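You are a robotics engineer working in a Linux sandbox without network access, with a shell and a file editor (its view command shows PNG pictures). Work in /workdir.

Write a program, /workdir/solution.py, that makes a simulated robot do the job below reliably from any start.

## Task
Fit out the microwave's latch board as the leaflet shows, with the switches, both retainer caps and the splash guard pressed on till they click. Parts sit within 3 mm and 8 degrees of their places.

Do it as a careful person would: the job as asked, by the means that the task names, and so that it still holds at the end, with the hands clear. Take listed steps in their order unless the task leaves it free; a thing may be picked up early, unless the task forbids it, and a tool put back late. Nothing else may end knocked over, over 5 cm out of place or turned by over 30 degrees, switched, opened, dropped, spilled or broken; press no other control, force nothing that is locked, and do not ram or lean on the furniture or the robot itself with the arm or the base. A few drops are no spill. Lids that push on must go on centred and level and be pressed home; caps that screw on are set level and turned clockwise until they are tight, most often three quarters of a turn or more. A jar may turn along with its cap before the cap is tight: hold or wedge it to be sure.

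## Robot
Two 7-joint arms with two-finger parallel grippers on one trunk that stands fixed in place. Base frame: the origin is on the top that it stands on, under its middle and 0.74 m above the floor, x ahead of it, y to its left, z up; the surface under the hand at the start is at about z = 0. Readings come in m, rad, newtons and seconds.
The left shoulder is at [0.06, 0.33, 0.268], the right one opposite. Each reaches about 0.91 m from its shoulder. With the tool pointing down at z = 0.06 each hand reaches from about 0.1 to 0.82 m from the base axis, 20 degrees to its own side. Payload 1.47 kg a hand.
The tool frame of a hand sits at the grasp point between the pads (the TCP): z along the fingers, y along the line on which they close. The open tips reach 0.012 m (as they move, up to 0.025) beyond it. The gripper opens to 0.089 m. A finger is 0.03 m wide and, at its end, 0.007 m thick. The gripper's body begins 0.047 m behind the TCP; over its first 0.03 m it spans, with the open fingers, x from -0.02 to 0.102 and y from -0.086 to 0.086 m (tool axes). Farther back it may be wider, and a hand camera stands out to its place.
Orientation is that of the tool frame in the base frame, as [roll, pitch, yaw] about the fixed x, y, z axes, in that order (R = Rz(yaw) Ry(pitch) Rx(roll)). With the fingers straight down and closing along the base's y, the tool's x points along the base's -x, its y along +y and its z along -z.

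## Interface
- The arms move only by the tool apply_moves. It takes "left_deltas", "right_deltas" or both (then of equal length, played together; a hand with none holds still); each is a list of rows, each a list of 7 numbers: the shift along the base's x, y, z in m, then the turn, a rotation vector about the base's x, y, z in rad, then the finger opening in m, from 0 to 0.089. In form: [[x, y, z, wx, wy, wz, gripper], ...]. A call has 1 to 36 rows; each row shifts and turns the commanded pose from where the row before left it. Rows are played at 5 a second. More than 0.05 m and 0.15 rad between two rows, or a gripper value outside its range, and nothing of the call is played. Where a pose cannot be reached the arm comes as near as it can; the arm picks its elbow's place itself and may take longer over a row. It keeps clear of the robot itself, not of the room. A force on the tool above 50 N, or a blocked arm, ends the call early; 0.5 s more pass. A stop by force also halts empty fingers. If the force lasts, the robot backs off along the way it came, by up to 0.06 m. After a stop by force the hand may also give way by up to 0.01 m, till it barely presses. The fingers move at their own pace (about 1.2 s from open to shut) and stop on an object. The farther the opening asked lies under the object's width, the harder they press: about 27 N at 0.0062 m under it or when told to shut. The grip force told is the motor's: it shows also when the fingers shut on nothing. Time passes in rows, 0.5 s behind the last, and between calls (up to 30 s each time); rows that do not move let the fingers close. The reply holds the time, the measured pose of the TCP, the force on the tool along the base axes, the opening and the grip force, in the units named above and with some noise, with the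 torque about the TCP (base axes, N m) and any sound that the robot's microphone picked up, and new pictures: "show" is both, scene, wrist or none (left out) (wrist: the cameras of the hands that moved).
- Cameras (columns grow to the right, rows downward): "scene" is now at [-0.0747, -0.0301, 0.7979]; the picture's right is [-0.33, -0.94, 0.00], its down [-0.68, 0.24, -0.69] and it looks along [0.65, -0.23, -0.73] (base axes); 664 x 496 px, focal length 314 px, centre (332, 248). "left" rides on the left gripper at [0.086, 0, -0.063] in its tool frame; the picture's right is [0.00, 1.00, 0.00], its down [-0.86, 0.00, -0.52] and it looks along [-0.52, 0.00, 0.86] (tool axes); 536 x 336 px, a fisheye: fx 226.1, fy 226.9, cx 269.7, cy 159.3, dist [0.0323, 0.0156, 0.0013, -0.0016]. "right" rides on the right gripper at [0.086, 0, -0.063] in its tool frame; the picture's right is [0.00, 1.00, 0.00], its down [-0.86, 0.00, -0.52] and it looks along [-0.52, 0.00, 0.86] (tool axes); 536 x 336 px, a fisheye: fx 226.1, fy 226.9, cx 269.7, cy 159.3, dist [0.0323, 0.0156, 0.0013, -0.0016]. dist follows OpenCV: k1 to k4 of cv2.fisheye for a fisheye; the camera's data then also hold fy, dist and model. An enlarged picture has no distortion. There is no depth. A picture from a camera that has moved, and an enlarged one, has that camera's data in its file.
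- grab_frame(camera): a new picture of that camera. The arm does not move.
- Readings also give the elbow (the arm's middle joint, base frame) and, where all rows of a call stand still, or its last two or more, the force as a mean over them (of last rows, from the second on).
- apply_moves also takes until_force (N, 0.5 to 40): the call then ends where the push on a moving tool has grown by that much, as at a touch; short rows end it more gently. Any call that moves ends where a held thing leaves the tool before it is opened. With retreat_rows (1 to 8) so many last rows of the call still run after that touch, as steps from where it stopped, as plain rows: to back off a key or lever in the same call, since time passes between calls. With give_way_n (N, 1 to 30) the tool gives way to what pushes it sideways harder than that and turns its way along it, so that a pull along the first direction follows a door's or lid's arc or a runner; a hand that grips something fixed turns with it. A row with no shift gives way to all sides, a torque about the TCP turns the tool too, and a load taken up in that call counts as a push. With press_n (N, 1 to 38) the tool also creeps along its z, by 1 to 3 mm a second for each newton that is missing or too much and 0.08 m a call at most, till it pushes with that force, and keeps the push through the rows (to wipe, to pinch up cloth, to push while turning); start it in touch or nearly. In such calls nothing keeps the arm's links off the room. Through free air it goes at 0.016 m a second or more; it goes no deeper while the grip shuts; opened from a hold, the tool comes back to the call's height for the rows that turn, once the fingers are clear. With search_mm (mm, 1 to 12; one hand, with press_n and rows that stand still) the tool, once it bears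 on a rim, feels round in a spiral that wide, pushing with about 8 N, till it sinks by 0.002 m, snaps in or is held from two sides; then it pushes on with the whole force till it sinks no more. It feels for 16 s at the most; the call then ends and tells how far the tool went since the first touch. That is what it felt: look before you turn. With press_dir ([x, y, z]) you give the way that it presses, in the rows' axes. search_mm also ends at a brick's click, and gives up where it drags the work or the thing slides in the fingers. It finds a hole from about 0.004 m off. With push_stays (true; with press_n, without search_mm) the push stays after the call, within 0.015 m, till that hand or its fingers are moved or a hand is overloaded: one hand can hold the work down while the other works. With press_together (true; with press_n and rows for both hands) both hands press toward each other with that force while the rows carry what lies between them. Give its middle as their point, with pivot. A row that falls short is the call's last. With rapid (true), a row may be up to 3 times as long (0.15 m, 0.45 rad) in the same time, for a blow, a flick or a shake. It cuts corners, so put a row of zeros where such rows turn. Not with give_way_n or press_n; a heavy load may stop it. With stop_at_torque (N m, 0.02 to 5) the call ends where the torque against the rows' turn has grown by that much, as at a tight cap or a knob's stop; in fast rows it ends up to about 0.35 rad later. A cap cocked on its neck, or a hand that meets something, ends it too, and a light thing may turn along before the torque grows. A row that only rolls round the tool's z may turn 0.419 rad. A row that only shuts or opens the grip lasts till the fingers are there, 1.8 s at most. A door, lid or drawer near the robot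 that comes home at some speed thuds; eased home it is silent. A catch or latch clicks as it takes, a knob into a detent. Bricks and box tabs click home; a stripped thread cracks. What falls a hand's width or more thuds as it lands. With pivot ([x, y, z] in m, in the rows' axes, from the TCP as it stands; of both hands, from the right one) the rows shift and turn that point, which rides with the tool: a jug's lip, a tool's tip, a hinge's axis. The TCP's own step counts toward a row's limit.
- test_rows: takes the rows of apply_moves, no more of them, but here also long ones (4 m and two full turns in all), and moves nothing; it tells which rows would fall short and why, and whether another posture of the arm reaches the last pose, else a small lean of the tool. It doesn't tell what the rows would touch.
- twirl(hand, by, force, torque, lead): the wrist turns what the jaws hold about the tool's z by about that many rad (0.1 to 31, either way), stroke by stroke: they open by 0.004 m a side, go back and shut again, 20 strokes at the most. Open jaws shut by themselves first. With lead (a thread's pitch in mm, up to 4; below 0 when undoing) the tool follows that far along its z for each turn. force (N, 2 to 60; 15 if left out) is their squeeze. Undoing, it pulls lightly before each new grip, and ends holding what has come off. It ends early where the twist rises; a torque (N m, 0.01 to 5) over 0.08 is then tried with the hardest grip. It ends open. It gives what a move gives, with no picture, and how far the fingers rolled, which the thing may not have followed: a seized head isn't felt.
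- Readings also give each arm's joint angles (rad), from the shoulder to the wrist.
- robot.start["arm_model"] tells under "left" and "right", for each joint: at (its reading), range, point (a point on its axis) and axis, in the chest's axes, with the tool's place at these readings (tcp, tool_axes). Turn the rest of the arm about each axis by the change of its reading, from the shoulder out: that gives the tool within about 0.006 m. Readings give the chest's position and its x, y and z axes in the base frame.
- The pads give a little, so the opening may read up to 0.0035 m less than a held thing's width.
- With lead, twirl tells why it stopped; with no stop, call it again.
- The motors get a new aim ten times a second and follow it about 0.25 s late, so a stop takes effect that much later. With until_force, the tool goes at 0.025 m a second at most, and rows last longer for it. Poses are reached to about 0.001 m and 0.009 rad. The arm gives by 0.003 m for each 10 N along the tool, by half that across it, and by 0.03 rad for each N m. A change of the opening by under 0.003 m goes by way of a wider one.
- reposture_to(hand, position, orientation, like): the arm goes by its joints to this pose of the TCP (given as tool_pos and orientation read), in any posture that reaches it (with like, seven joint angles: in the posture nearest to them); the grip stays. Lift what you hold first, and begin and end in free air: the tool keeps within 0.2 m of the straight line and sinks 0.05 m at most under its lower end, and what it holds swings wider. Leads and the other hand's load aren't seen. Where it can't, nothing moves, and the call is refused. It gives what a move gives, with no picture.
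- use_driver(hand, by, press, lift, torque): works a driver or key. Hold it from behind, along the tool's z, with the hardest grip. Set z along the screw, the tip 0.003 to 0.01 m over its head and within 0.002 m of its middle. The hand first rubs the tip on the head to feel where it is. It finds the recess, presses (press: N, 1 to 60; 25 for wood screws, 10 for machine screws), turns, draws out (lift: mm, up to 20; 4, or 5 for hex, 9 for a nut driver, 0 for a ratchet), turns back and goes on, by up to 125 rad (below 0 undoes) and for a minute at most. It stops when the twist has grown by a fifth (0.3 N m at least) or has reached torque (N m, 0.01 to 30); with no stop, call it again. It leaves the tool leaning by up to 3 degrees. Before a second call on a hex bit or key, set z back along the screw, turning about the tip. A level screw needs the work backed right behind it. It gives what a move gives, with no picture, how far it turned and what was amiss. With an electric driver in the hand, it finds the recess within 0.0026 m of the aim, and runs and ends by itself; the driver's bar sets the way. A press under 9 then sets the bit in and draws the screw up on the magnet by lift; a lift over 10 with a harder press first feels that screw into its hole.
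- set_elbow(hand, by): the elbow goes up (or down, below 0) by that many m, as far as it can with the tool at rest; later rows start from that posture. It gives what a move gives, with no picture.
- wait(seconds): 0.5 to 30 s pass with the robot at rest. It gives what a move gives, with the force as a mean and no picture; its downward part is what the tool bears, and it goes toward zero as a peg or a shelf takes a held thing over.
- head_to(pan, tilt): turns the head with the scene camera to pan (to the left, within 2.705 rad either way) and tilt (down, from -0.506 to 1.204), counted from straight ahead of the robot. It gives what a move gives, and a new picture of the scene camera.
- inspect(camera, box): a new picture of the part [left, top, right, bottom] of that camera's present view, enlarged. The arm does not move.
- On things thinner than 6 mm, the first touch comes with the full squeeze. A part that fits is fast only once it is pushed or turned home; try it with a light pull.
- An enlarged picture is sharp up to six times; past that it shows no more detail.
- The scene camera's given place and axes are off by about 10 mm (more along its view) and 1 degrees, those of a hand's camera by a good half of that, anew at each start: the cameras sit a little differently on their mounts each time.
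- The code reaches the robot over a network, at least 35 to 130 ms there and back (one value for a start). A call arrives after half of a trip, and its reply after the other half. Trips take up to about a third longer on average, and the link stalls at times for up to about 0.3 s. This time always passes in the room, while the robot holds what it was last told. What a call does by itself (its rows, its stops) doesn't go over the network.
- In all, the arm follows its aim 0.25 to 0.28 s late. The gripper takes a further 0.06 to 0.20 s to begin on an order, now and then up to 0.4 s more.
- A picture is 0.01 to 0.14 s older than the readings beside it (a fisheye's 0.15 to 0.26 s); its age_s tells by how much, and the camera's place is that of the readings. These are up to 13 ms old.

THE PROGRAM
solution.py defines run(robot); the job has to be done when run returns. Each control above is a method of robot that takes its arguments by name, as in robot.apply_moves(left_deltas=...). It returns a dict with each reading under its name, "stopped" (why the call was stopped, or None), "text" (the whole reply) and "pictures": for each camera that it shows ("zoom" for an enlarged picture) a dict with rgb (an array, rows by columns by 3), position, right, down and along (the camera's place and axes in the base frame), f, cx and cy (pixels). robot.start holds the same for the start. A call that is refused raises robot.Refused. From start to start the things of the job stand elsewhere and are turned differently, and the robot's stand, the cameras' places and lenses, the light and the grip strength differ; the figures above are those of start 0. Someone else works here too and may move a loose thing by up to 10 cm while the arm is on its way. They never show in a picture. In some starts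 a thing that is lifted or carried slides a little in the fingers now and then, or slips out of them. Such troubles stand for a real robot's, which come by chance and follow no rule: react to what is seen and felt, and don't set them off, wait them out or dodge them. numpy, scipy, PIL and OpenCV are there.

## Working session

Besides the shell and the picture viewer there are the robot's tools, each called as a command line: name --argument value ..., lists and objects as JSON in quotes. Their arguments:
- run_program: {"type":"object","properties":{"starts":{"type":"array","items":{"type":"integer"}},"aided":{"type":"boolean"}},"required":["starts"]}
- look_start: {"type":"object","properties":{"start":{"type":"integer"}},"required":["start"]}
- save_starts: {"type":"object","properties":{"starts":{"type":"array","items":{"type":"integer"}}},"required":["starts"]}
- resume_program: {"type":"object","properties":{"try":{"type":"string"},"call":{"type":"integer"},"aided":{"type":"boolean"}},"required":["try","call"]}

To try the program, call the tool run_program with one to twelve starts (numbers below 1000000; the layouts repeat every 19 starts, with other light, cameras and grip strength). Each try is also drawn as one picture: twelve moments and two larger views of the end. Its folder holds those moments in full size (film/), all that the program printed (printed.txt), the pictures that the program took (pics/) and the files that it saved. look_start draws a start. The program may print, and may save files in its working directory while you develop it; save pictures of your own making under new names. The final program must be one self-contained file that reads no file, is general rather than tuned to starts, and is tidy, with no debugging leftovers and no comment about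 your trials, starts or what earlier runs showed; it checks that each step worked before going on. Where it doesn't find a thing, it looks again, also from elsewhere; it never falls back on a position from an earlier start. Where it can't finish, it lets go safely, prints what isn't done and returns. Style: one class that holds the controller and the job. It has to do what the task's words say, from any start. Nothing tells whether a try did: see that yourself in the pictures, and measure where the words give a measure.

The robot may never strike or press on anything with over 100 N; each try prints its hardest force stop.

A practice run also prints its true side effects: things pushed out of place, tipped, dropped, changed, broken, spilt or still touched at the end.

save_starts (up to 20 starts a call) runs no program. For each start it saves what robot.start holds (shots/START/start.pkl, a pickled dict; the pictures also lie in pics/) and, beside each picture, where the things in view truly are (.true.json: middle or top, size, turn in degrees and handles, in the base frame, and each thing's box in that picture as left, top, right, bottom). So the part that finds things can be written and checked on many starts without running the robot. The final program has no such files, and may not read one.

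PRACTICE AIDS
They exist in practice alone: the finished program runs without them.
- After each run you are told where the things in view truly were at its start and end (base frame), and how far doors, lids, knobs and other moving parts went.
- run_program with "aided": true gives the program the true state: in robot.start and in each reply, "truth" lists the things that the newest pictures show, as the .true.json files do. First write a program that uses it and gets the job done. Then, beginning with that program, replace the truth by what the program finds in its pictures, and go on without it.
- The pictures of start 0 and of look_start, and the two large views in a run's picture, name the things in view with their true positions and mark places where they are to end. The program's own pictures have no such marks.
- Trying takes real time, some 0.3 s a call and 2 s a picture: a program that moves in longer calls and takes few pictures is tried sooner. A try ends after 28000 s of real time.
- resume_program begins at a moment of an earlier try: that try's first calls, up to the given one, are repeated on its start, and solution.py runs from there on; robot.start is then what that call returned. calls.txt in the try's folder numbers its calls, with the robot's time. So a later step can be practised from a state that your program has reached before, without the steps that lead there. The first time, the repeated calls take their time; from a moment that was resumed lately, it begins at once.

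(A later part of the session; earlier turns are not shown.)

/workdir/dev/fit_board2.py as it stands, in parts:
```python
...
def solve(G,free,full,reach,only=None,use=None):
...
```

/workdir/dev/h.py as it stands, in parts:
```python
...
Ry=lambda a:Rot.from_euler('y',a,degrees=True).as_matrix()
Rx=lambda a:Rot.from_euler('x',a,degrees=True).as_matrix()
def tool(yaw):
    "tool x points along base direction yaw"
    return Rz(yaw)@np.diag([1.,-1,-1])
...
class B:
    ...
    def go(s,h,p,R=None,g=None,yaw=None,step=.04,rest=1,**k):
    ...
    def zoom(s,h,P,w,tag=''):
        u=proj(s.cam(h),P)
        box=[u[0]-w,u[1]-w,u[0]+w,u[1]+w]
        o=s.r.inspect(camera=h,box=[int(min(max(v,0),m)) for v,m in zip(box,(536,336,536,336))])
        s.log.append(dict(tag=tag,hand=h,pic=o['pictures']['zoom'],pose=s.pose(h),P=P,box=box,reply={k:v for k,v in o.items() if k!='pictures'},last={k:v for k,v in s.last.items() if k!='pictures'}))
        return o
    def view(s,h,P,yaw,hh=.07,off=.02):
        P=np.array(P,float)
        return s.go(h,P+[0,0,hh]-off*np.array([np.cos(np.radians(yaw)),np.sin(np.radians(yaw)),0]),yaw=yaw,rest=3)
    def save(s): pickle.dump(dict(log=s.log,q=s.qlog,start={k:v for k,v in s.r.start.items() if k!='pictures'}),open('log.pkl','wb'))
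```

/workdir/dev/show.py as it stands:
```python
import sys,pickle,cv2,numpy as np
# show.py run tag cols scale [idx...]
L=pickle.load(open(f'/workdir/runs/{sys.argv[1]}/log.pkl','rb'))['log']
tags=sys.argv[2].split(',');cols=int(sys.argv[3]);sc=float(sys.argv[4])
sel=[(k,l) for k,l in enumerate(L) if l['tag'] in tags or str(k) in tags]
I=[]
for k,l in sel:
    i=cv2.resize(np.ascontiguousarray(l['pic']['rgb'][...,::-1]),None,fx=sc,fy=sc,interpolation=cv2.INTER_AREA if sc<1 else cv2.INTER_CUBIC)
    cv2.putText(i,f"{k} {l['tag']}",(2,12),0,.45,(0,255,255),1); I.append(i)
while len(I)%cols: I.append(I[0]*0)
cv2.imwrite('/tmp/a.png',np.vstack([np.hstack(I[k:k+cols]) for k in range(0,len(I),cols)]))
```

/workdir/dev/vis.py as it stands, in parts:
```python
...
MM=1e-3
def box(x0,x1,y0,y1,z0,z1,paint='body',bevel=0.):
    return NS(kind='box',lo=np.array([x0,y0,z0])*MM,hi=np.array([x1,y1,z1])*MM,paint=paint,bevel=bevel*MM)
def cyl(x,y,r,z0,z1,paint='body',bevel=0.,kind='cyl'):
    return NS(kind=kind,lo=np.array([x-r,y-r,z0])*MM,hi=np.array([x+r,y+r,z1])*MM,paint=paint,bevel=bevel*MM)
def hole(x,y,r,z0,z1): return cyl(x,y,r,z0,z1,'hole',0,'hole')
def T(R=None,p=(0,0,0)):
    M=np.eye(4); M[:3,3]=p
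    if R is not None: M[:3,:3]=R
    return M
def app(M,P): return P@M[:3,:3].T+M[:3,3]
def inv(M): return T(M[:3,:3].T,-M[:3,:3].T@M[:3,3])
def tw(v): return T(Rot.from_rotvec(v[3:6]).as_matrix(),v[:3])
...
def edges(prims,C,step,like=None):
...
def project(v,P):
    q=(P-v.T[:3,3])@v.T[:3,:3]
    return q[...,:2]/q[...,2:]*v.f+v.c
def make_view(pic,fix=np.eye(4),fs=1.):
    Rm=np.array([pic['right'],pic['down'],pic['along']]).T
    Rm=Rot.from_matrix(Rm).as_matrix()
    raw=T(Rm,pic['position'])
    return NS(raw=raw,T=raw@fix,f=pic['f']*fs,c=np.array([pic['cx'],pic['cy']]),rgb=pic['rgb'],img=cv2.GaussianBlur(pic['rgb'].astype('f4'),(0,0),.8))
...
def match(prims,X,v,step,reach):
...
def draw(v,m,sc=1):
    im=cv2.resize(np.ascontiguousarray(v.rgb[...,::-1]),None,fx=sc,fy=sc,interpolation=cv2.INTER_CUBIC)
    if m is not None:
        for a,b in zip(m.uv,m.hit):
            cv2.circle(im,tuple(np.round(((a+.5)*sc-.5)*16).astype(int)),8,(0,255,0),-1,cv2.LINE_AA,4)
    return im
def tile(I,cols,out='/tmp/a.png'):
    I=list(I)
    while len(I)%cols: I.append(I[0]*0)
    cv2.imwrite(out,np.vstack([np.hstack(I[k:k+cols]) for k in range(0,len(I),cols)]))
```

```bash
cd /workdir; cat >> dev/h.py <<'E'
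def calviews(b,h,C):
    s=1 if h=='left' else -1
    for yaw,d,rx,ry in((0,(0,0,.15),0,0),(-70*s,(0,0,.12),0,0),(40*s,(0,0,.12),0,0),(0,(0,0.03*s,.1),-20*s,0),(0,(-0.02,-.03*s,.09),10*s,10)):
        b.go(h,C+d,Rx(rx)@Ry(ry)@tool(yaw),rest=4)
        b.zoom(h,C,140,'cal')
    b.go(h,C+[0.05,0,.15],tool(0)); b.yaw[h]=0
E
cat > solution.py <<'E'
import sys; sys.path.insert(0,'/workdir/dev')
from h import *
def run(robot):
    b=B(robot); t0=time.time()
    tr={t['name']:t for t in robot.start['truth']}
    C=np.array(tr['latch board']['centre'])
    h='left' if C[1]>0 else 'right'; o='left' if h=='right' else 'right'; s=1 if h=='left' else -1
    b.go(o,[.40,-.45*s,.33])
    b.go(h,C+[.05,0,.25],yaw=0)
    calviews(b,h,C)
    def things():
        r=robot.apply_moves(**{h+'_deltas':[[0]*6+[.089]]},show='scene'); b.last=r
        return r['truth']
    for name,w,hh in(('green switch lever',70,.08),('yellow switch lever',45,.07),('splash guard',110,.11),('black retainer cap',40,.06)):
        P=[t for t in robot.start['truth'] if t['name']==name][0]['centre']
        for yaw in(-140*s,-70*s,0,70*s):
            b.view(h,P,yaw,hh=hh,off=0); b.zoom(h,P,w,name.split()[0])
            if name=='splash guard':
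                b.view(h,P,yaw,hh=.06,off=-.03); b.zoom(h,P,80,name.split()[0])
        b.go(h,b.p[h]+[0,0,.05])
    b.save()
    print(time.time()-t0)
E
```

```text
(no output)
```

run_program --starts '[1,9]' --aided true

```text
start 1: the program ran to its end; ended at 102 s after 57 calls; force stops 0; side effects: none; picture: runs/008_start1/film.png
truly, at the start (base frame, m): yellow switch lever middle [0.575, 0.003, 0.005], turned -39.0 degrees; green switch lever middle [0.457, 0.127, 0.017], turned 106.0 degrees; black door switch middle [0.432, -0.081, 0.017], turned -79.0 degrees; red door switch middle [0.458, -0.231, 0.005], turned -143.0 degrees; blue door switch middle [0.496, 0.294, 0.005], turned 71.0 degrees; black retainer cap middle [0.293, 0.258, 0.018], turned -59.0 degrees; black retainer cap middle [0.368, 0.322, 0.006], turned -165.0 degrees; splash guard middle [0.539, 0.0, 0.011], turned -91.0 degrees; latch board middle [0.352, 0.04, 0.03], turned 90.0 degrees; latch leaflet middle [0.163, -0.003, 0.133], turned 92.0 degrees; latch job board middle [0.4, 0.04, 0.006], turned 90.0 degrees
truly, at the end (base frame, m): yellow switch lever middle [0.575, 0.003, 0.005], turned -39.0 degrees; green switch lever middle [0.457, 0.127, 0.017], turned 106.0 degrees; black door switch middle [0.432, -0.081, 0.017], turned -79.0 degrees; red door switch middle [0.458, -0.231, 0.005], turned -143.0 degrees; blue door switch middle [0.496, 0.294, 0.005], turned 71.0 degrees; black retainer cap middle [0.293, 0.258, 0.018], turned -59.0 degrees; black retainer cap middle [0.368, 0.322, 0.006], turned -165.0 degrees; splash guard middle [0.539, 0.0, 0.011], turned -91.0 degrees; latch board middle [0.352, 0.04, 0.03], turned 90.0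 degrees; latch job board middle [0.4, 0.04, 0.006], turned 90.0 degrees; latch leaflet middle [0.163, -0.003, 0.133], turned 92.0 degrees
115.25699996948242

start 9: the program ran to its end; ended at 96 s after 57 calls; force stops 0; side effects: none; picture: runs/008_start9/film.png
truly, at the start (base frame, m): yellow switch lever middle [0.54, -0.307, 0.017], turned -96.0 degrees; green switch lever middle [0.583, -0.115, 0.012], turned -178.0 degrees; black door switch middle [0.547, -0.248, 0.017], turned 154.0 degrees; red door switch middle [0.535, -0.385, 0.005], turned 71.0 degrees; blue door switch middle [0.35, 0.133, 0.01], turned -124.0 degrees; black retainer cap middle [0.448, 0.099, 0.018], turned 46.0 degrees; black retainer cap middle [0.61, 0.15, 0.006], turned -34.0 degrees; splash guard middle [0.515, -0.11, 0.026], turned 90.0 degrees; latch leaflet middle [0.221, -0.256, 0.133], turned 92.0 degrees; latch board middle [0.402, -0.11, 0.03], turned 90.0 degrees; latch job board middle [0.45, -0.11, 0.006], turned 90.0 degrees
truly, at the end (base frame, m): yellow switch lever middle [0.54, -0.307, 0.017], turned -96.0 degrees; green switch lever middle [0.583, -0.115, 0.012], turned -178.0 degrees; black door switch middle [0.547, -0.248, 0.017], turned 154.0 degrees; red door switch middle [0.535, -0.385, 0.005], turned 71.0 degrees; blue door switch middle [0.35, 0.133, 0.01], turned -124.0 degrees; black retainer cap middle [0.448, 0.099, 0.018], turned 46.0 degrees; black retainer cap middle [0.61, 0.15, 0.006], turned -34.0 degrees; splash guard middle [0.515, -0.11, 0.026], turned 90.0 degrees; latch board middle [0.402, -0.11, 0.03], turned 90.0 degrees; latch job board middle [0.45, -0.11, 0.006], turned 90.0 degrees; latch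 leaflet middle [0.221, -0.256, 0.133], turned 92.0 degrees
113.62890958786011
```

```bash
cd /workdir; ls runs; python3 dev/show.py 008_start1 splash 4 .8; cp /tmp/a.png /tmp/b.png; python3 dev/show.py 008_start9 splash 4 .8
```

```text
002_start1
003_start0
004_start0
005_start0
006_start0
007_start0
008_start1
008_start9
```

View /tmp/b.png

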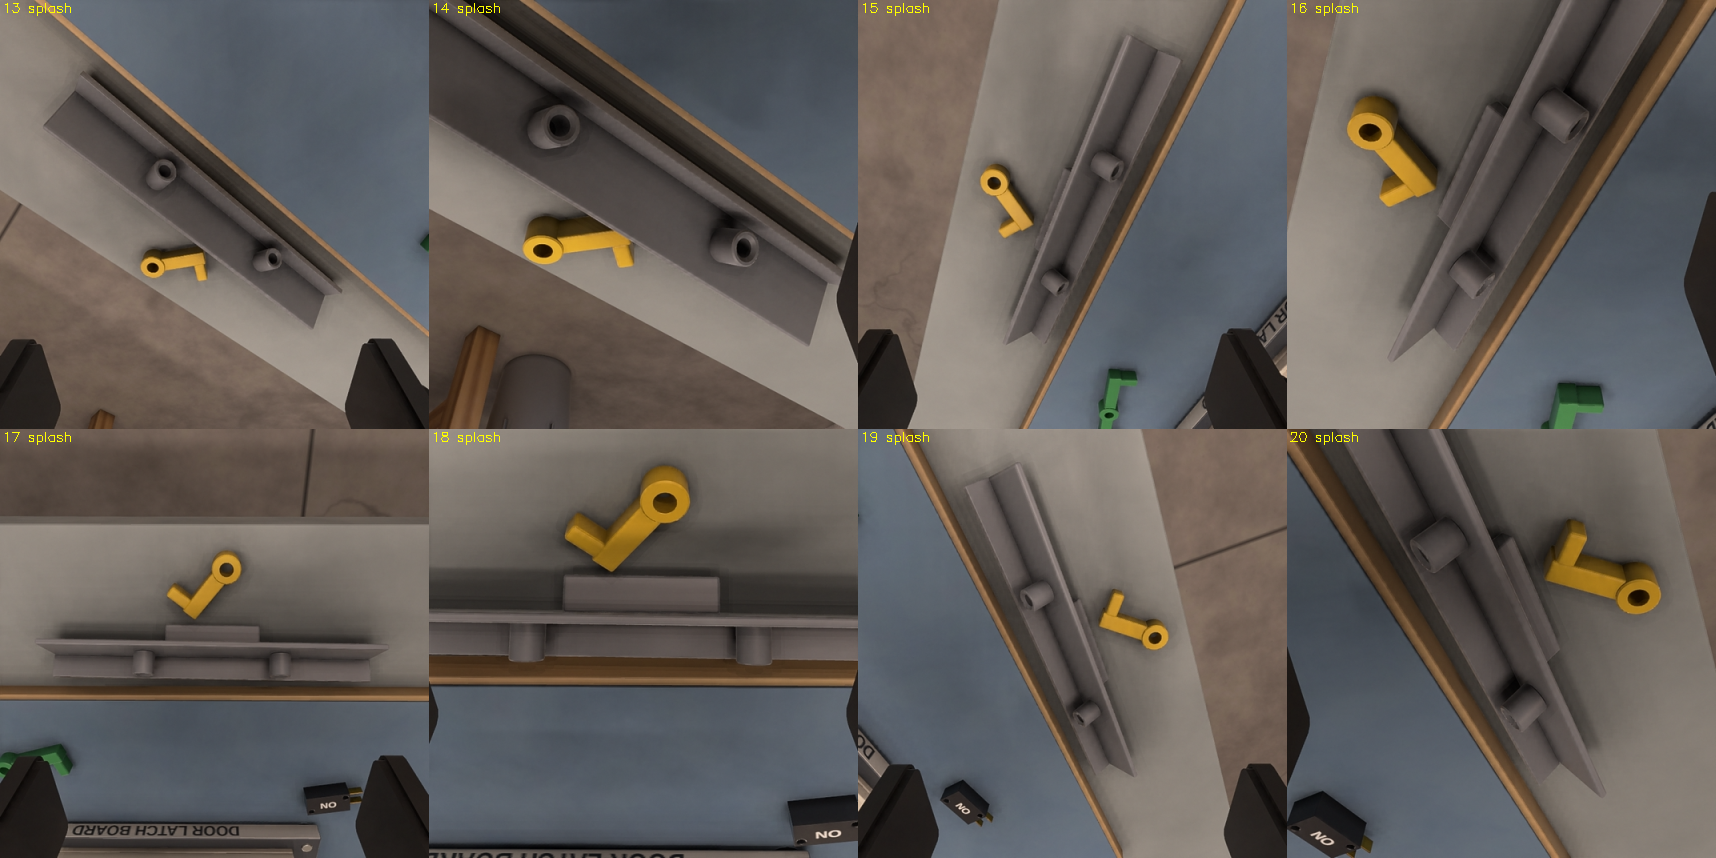

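View /tmp/a.png

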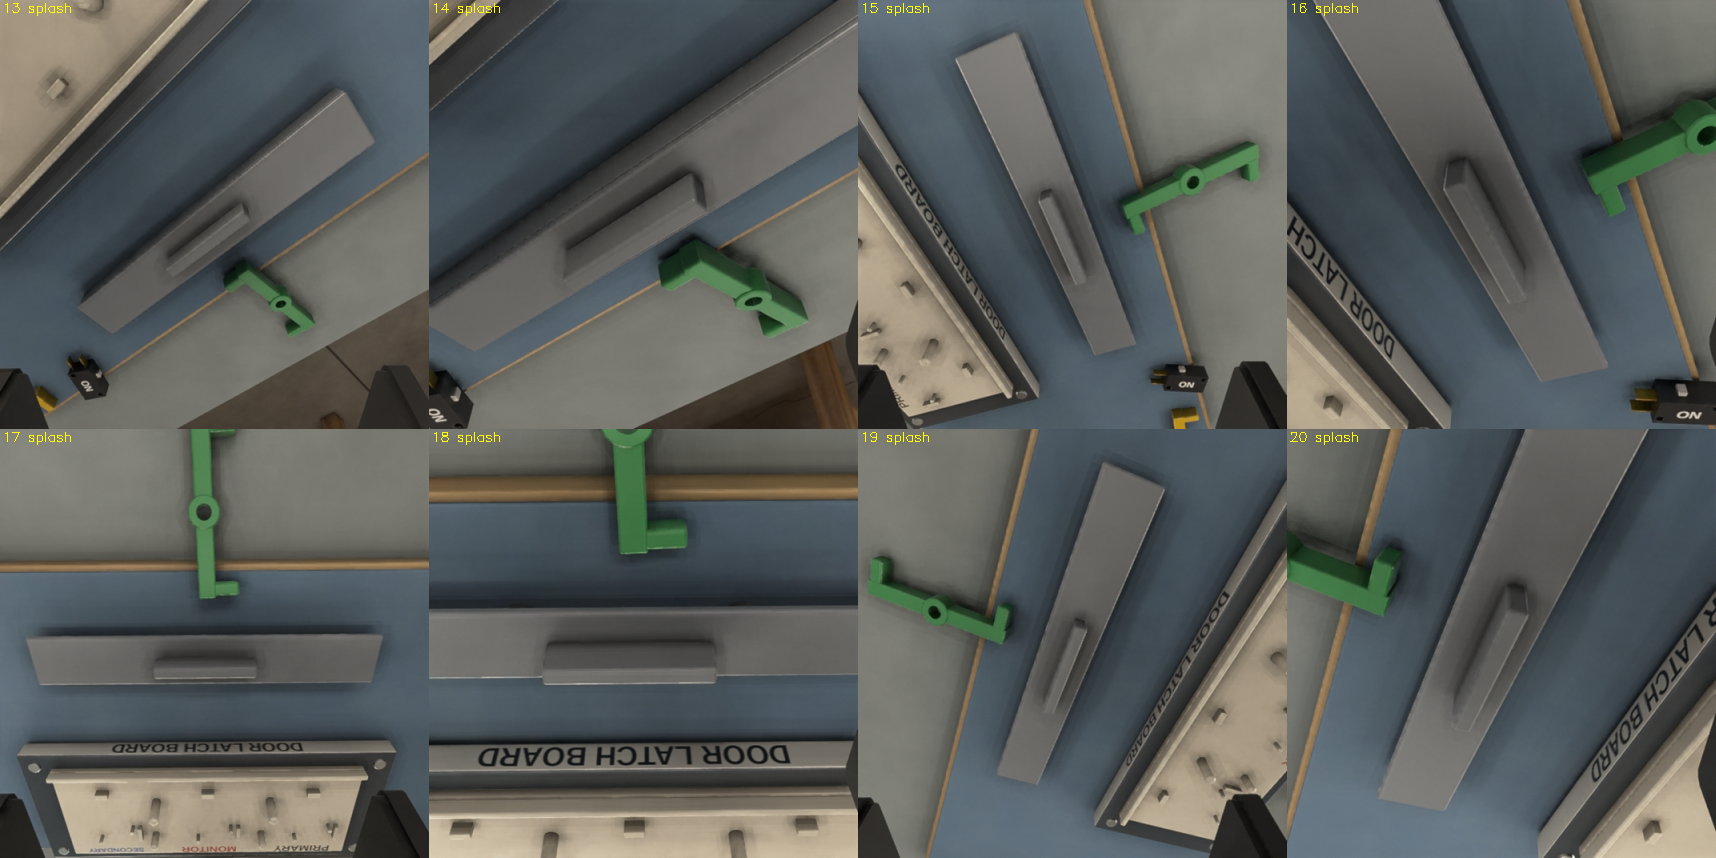

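```bash
cd /workdir; cat > dev/geo.py <<'E'
import sys; sys.path.insert(0,'/workdir/dev')
from vis import *
import pickle
np.set_printoptions(linewidth=200,suppress=True,precision=2)
Mn=T(Rot.from_matrix(np.array([[0,1,0],[-.8557,0,-.5175],[-.5175,0,.8557]]).T).as_matrix(),[.086,0,-.063])
PL=[box(-39.8,39.8,-95.4,95.4,-4.25,0),box(36.7,39.8,-95.4,95.4,0,6,bevel=.5)]
FX=[box(-49.35,49.35,-114.1,114.1,-18,-4.25)]+[cyl(a*40.8,b*105.45,3.45,-4.25,-2.45) for a in(-1,1) for b in(-1,1)]
def load(run): return pickle.load(open(f'/workdir/runs/{run}/log.pkl','rb'))['log']
def calib(L,C,usetool=True):
    V=[make_view(l['pic']) for l in L]
    if usetool:
        for v,l in zip(V,L): v.raw=T(l['pose'][1],l['pose'][0])@Mn
    f0=[v.f for v in V]; x=np.zeros(13); X0=T(None,C)
    def upd(x):
        for v,f in zip(V,f0): v.T=v.raw@tw(x[:6]); v.f=f*(1+x[12])
        return X0@tw(x[6:12])
    for reach in(14,10,7,5,3,2,2):
        X=upd(x); M=[match(PL if reach>4 else PL+FX,X,v,.003,reach) for v in V]
        def res(x):
            X=upd(x); return np.concatenate([((project(v,app(X,k.P))-k.hit)*k.n).sum(1) for v,k in zip(V,M)])
        g=np.concatenate([np.minimum(k.g/20,1) for k in M])
        for it in range(3):
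            r=res(x); J=np.stack([(res(x+1e-6*e)-r)/1e-6 for e in np.eye(13)],1); w=g**2/(1+(r/max(.4,reach/4))**2)
            Pi=np.diag(1/np.array([.005]*3+[.01]*3+[.02,.02,.001,.001,.001,.1,.003])**2)*10
            x-=np.linalg.solve(J.T@(J*w[:,None])+Pi,J.T@(w*r)+Pi@x)
    print('calib',x*1000,np.median(abs(r)))
    return x
def views(L,x):
    V=[make_view(l['pic'],fs=1+x[12]) for l in L]
    for v,l in zip(V,L): v.T=T(l['pose'][1],l['pose'][0])@Mn@tw(x[:6])
    return V
def fitgeo(mk,G,free,sets,step,reaches=(12,8,5,3,2,2),pose_only=2):
    "sets: list of [X,views]"
    for n,reach in enumerate(reaches):
        fr=free if n>=pose_only else []
        m0=mk(NS(**G)); Ms=[[match(m0,X,v,step,reach*v.f/1000+1) for v in V] for X,V in sets]
        def res(y):
            g=dict(G); g.update({k:G[k]+d*1000 for k,d in zip(fr,y)}); m=mk(NS(**g)); r=[]
            for i,((X,V),M) in enumerate(zip(sets,Ms)):
                X2=X@tw(y[len(fr)+6*i:][:6])
                for v,k in zip(V,M):
                    P=edges(m,app(inv(X),v.T[:3,3]),step,m0).P[k.k] if fr else k.P
                    r.append(((project(v,app(X2,P))-k.hit)*k.n).sum(1))
            return np.concatenate(r)
        N=len(fr)+6*len(sets); y=np.zeros(N); r=res(y); J=np.stack([(res(y+1e-6*e)-r)/1e-6 for e in np.eye(N)],1)
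        g=np.concatenate([np.minimum(k.g/10,1) for M in Ms for k in M])
        for it in range(5):
            w=g**2/(1+((r+J@y)/max(.5,reach/4))**2); y=-np.linalg.solve(J.T@(J*w[:,None])+np.diag([1e6]*len(fr)+[1e5,1e5,1e5,1e2,1e2,1e2]*len(sets)),J.T@(w*r))
        for k,d in zip(fr,y): G[k]+=d*1000
        for i,s in enumerate(sets): s[0]=s[0]@tw(y[len(fr)+6*i:][:6])
    print({k:round(float(v),2) for k,v in G.items()},np.median(abs(r)))
    for X,V in sets: print(X[:3,3]*1000,Rot.from_matrix(X[:3,:3]).as_euler('xyz',degrees=True))
    return [draw(v,match(mk(NS(**G)),X,v,step,2)) for X,V in sets for v in V]
def P(p,yaw=0,rx=0,ry=0): return T(Rot.from_euler('xyz',[rx,ry,yaw],degrees=True).as_matrix(),p)
E
cat > dev/fit_parts.py <<'E'
from geo import *
L1=load('008_start1');L9=load('008_start9');L0=load('006_start0');L7=load('007_start0')
for ut in(0,1):
    x1=calib(L1[:5],[.352,.04,.03],ut);x9=calib(L9[:5],[.402,-.11,.03],ut);x0=calib([l for l in L7 if l['hand']=='right'][::3],[.402,-.11,.03],ut);x0l=calib([l for l in L7 if l['hand']=='left'],[.402,-.11,.03],ut)
pickle.dump((x0,x0l,x1,x9),open('/tmp/cal.pkl','wb'))
sel=lambda L,t,x:views([l for l in L if l['tag']==t],x)
# part frames as mounted: origin at the underside
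def sw(g): return [box(-g.a,g.a,-g.b,g.b,0,g.h),box(g.a,g.a+g.pl,g.py-g.pw,g.py+g.pw,g.h/2-g.ph,g.h/2+g.ph,'white',.4)]+[box(s*g.tx-g.tt,s*g.tx+g.tt,g.b,g.b+g.tl,g.h/2-g.th,g.h/2+g.th,'brass') for s in(-1,1)]+[hole(s*g.hx,-s*g.hy,g.hr,0,g.h) for s in(-1,1)]
G=dict(a=7.95,b=13.9,h=10.3,pl=2,py=3,pw=2,ph=2,tx=4.5,tt=.4,tl=9,th=2.4,hx=5.15,hy=11.1,hr=1.8)
def o(c,yaw,d): X=P(c,yaw); return X@T(None,-np.array(d)*MM)
I=fitgeo(sw,G,list(G),[[o([.458,-.271,.017],-44-90,[1,4.5,5.15]),sel(L0,'red',x0)],[o([.604,-.098,.005],47-90,[1,4.5,5.15]),sel(L0,'black',x0)]],.001,(14,10,8,6,4,3,2,2),3)
def ye(g): return [cyl(0,0,g.r,0,g.h,bevel=.5),box(-g.w,g.w,-g.l,0,0,g.ha,bevel=.4),box(-g.t,0,-g.t1,-g.t0,g.tz0,g.tz1,bevel=.6),hole(0,0,g.hr,0,g.h)]
G=dict(r=7,h=10,w=4,l=30,ha=8.5,t=15,t0=23,t1=29,tz0=0,tz1=8.5,hr=3.6)
J=fitgeo(ye,G,list(G),[[o([.575,.003,.005],-39-90,[-4,-11.5,5]),sel(L1,'yellow',x1)],[o([.54,-.307,.017],-96-90,[-4,-11.5,5]),sel(L9,'yellow',x9)]],.001,(14,10,8,6,4,3,2,2),3)
def gr(g): return [cyl(0,0,g.r,0,g.h,bevel=.5),box(-g.w,g.w,-g.l,g.l,0,g.ha,bevel=.4),box(-g.t,0,-g.t1,-g.t0,g.tz0,g.tz1,bevel=.6),box(-g.t,0,g.t0,g.t1,g.tz0,g.tz1,bevel=.6),hole(0,0,g.hr,0,g.h)]
G=dict(r=7,h=10,w=4,l=37,ha=8.5,t=15,t0=30,t1=36,tz0=0,tz1=8.5,hr=3.6)
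K=fitgeo(gr,G,list(G),[[o([.457,.127,.017],106-90,[-4,0,5]),sel(L1,'green',x1)]],.001,(14,10,8,6,4,3,2,2),3)
def cap(g): return [cyl(0,0,g.r,0,g.h,bevel=.7)]
G=dict(r=7.5,h=11.3)
Q=fitgeo(cap,G,list(G),[[o([.448,.099,.018],0,[0,0,5.6]),sel(L9,'black',x9)]],.001,(14,10,8,6,4,3,2,2),3)
tile([I[0],I[2],J[1],J[2],J[5],K[1],K[2],Q[1],Q[2]],3)
E
cd dev; time python3 fit_parts.py
```

```text
calib [ 1.99  2.57  0.18 -0.07 -3.45  4.13  0.61 -1.    0.17 -0.11  0.17 -2.58  1.79] 0.2588467821423054
calib [ 4.12 -3.46  8.79 -0.88  6.75  4.27  0.61 -0.06 -0.14 -0.01 -0.1   1.01  0.07] 0.2860105082980527
calib [-1.27  1.21  1.74 -1.79 -1.94  0.96 -0.3  -1.02 -0.14 -0.11  0.   -0.48  0.93] 0.32292438684778524
calib [ 2.63 -1.9  -4.02 11.4  -3.73  3.12 -0.25  0.12  0.58 -0.32  0.21 -0.85 -0.27] 0.3570104837358913
calib [ 1.72  2.11  0.09  0.43 -1.56  2.82  0.38  0.03  0.23 -0.    0.15 -1.09  1.42] 0.27006654967794025
calib [ 3.87 -3.92  8.59 -2.31  7.82  4.63 -0.13 -0.17  0.11 -0.06 -0.06  2.47  0.06] 0.24656693109216302
calib [-1.36  1.49  1.25 -1.01 -1.33  2.66 -0.09 -0.19  0.57 -0.22  0.15 -1.31  0.48] 0.3135726363315845
calib [ 2.78 -2.16 -3.98 11.99 -4.4   3.07  0.12  0.05  0.28  0.02  0.24 -0.33 -0.4 ] 0.38288830350370395
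{'a': 7.89, 'b': 13.86, 'h': 10.06, 'pl': 2.08, 'py': 3.77, 'pw': 2.01, 'ph': 2.41, 'tx': 4.47, 'tt': 0.15, 'tl': 8.76, 'th': 2.3, 'hx': 4.77, 'hy': 11.03, 'hr': 1.86} 0.8783410874734605
[ 456.04 -267.04   13.03] [  -0.51   -0.26 -134.52]
[ 599.88 -100.6     1.07] [ -0.08  -0.93 -42.38]
{'r': 7.01, 'h': 9.46, 'w': 3.96, 'l': 30.32, 'ha': 8.43, 't': 14.97, 't0': 22.88, 't1': 29.22, 'tz0': 0.43, 'tz1': 8.04, 'hr': 3.38} 1.033332962124869
[581.12  -7.2    0.51] [  -0.13   -1.26 -129.18]
[ 534.82 -318.24   12.8 ] [ -0.26  -1.23 173.62]
{'r': 7.04, 'h': 9.42, 'w': 4.01, 'l': 36.82, 'ha': 8.45, 't': 14.63, 't0': 30.03, 't1': 35.78, 'tz0': -0.06, 'tz1': 8.63, 'hr': 3.37} 0.3338395362114046
[461.1  128.1   12.49] [ 0.07  0.16 16.48]
{'r': 7.46, 'h': 9.85} 1.1985372474139682
[448.31  98.67  12.21] [0.72 0.14 0.  ]
real	0m11.210s
user	0m11.439s
sys	0m0.436s
```

View /tmp/a.png

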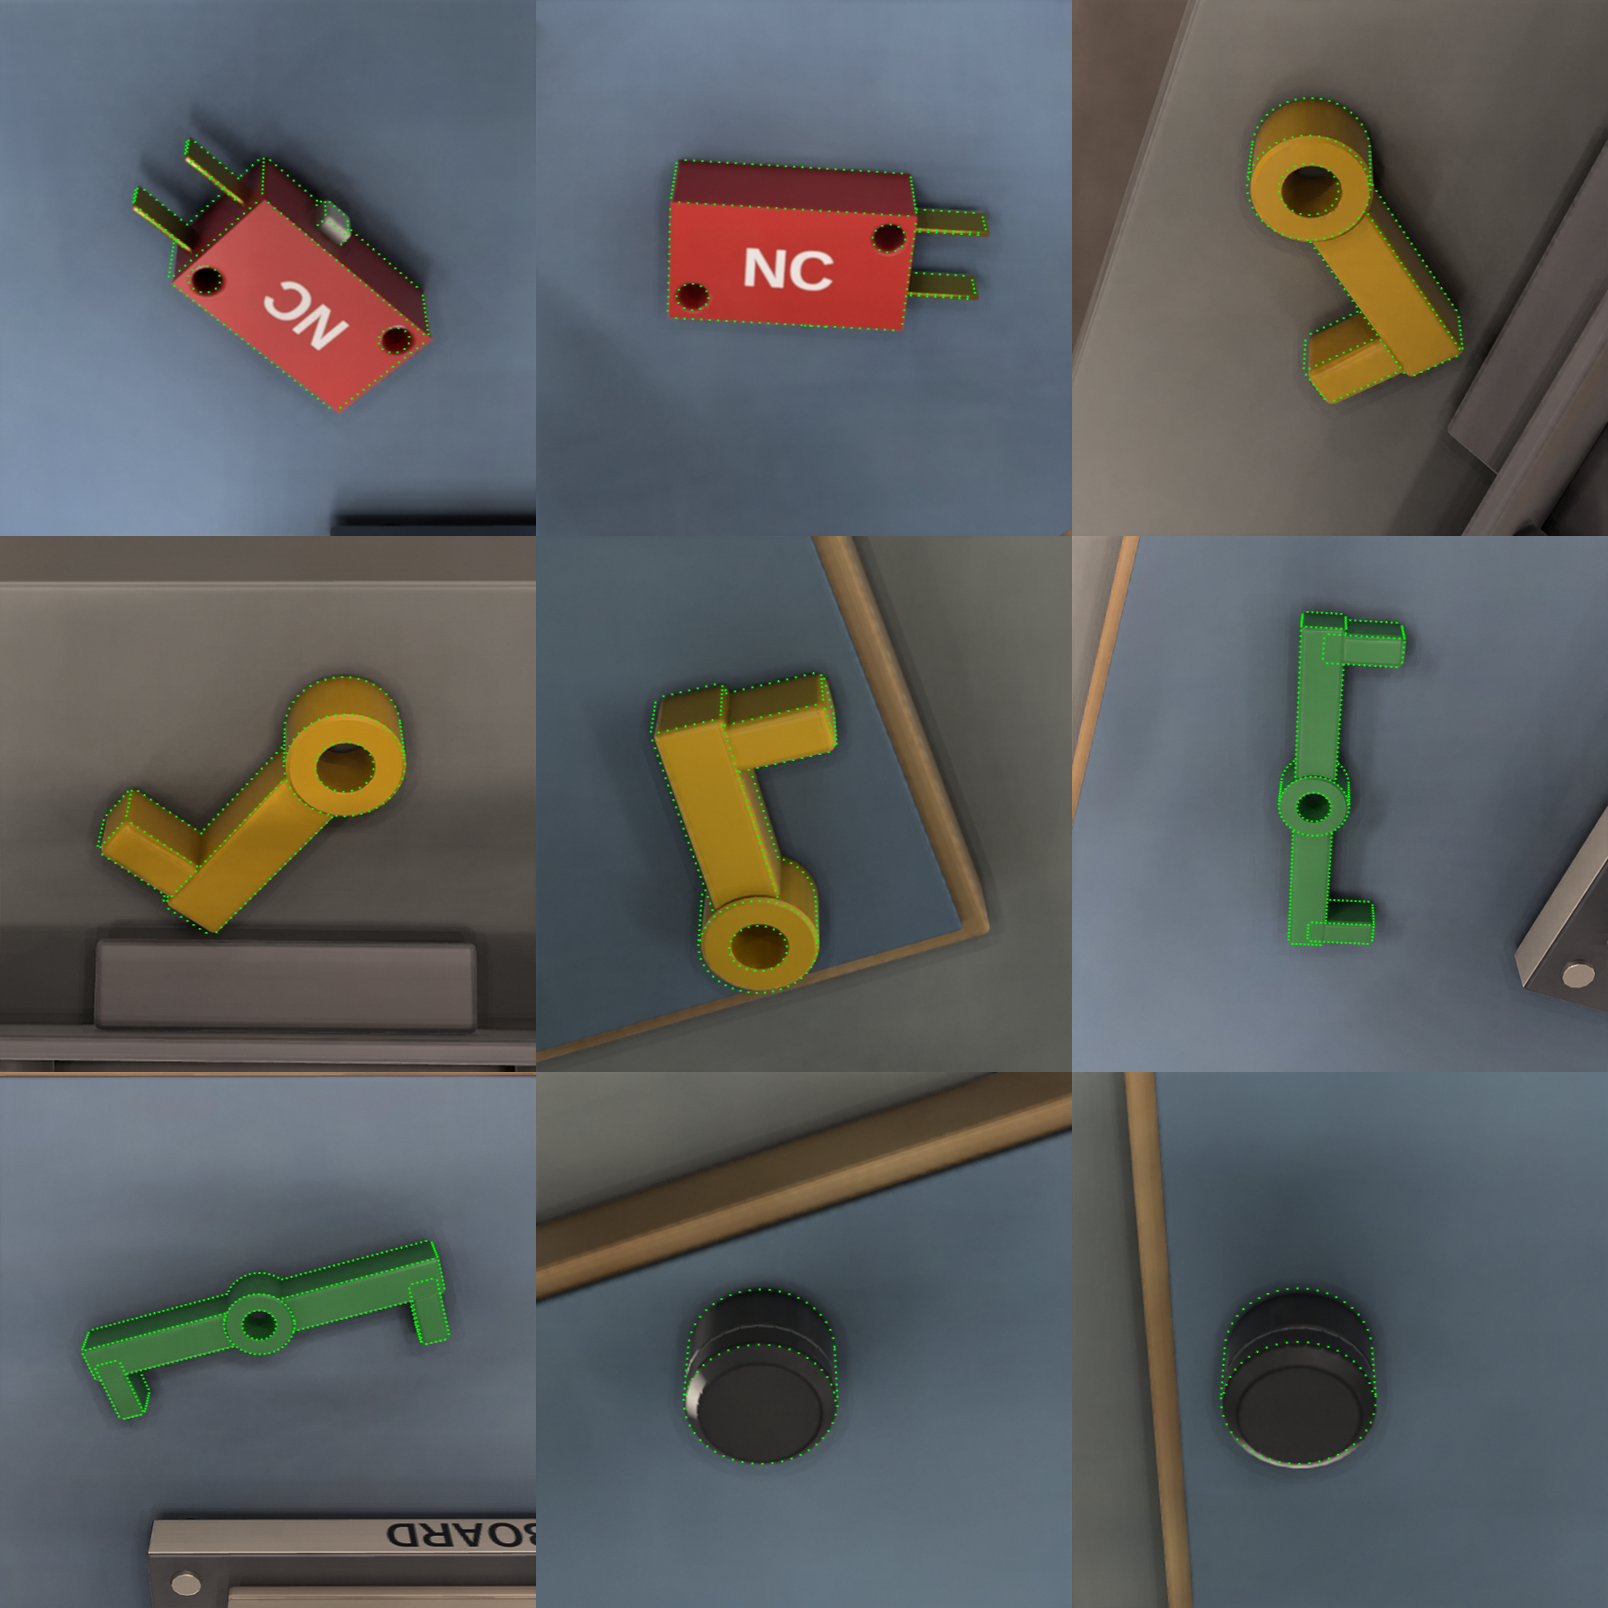

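```bash
cd /workdir/dev; cat > fit_guard.py <<'E'
from geo import *
L1=load('008_start1');L9=load('008_start9')
x0,x0l,x1,x9=pickle.load(open('/tmp/cal.pkl','rb'))
sel=lambda L,t,x:views([l for l in L if l['tag']==t],x)
def gd(g): return [box(-g.w,g.w,-g.l,g.l,g.z0,g.z1,bevel=.3),box(-g.w,-g.w+g.st,-g.l,g.l,g.sz,g.z0,bevel=.3),box(g.hx-g.hw,g.hx+g.hw,g.hy-g.hl,g.hy+g.hl,g.z1,g.hz,bevel=.6)]+[cyl(g.cx,y,g.cr,g.cz,g.z0,bevel=.3) for y in(g.c1,g.c2)]+[hole(g.cx,y,g.hr,g.cz,g.z0-1) for y in(g.c1,g.c2)]
G=dict(w=13.5,l=88,z0=13,z1=15,st=2,sz=0,hx=0,hw=3,hy=0,hl=25,hz=27,cx=0,cr=5,cz=0,c1=-35,c2=35,hr=3)
A=[P([.515,-.11,.012],0),sel(L9,'splash',x9)]
B=[P([.539,0,.011],-91-90,0,-130)@T(None,[0,0,-.0135]),sel(L1,'splash',x1)]
import sys
I=fitgeo(gd,G,[k for k in G if k not in('z1',)],[A,B],.002,(20,14,10,10,8,8,6,4,3,2,2),3)
tile([I[k] for k in(0,2,5,8,9,11,12,13,15)],3)
E
time python3 fit_guard.py
```

```text
{'w': 13.55, 'l': 87.34, 'z0': 12.25, 'z1': 15.0, 'st': 0.1, 'sz': 0.41, 'hx': -0.42, 'hw': 3.32, 'hy': -0.02, 'hl': 24.87, 'hz': 26.72, 'cx': -0.55, 'cr': 5.54, 'cz': 0.28, 'c1': -36.11, 'c2': 35.86, 'hr': 4.13} 0.49911118210936456
[ 515.57 -110.22   12.36] [0.06 0.11 0.14]
[528.83  -0.09  20.31] [179.97 -49.55  -0.9 ]
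real	0m12.668s
user	0m13.466s
sys	0m0.268s
```

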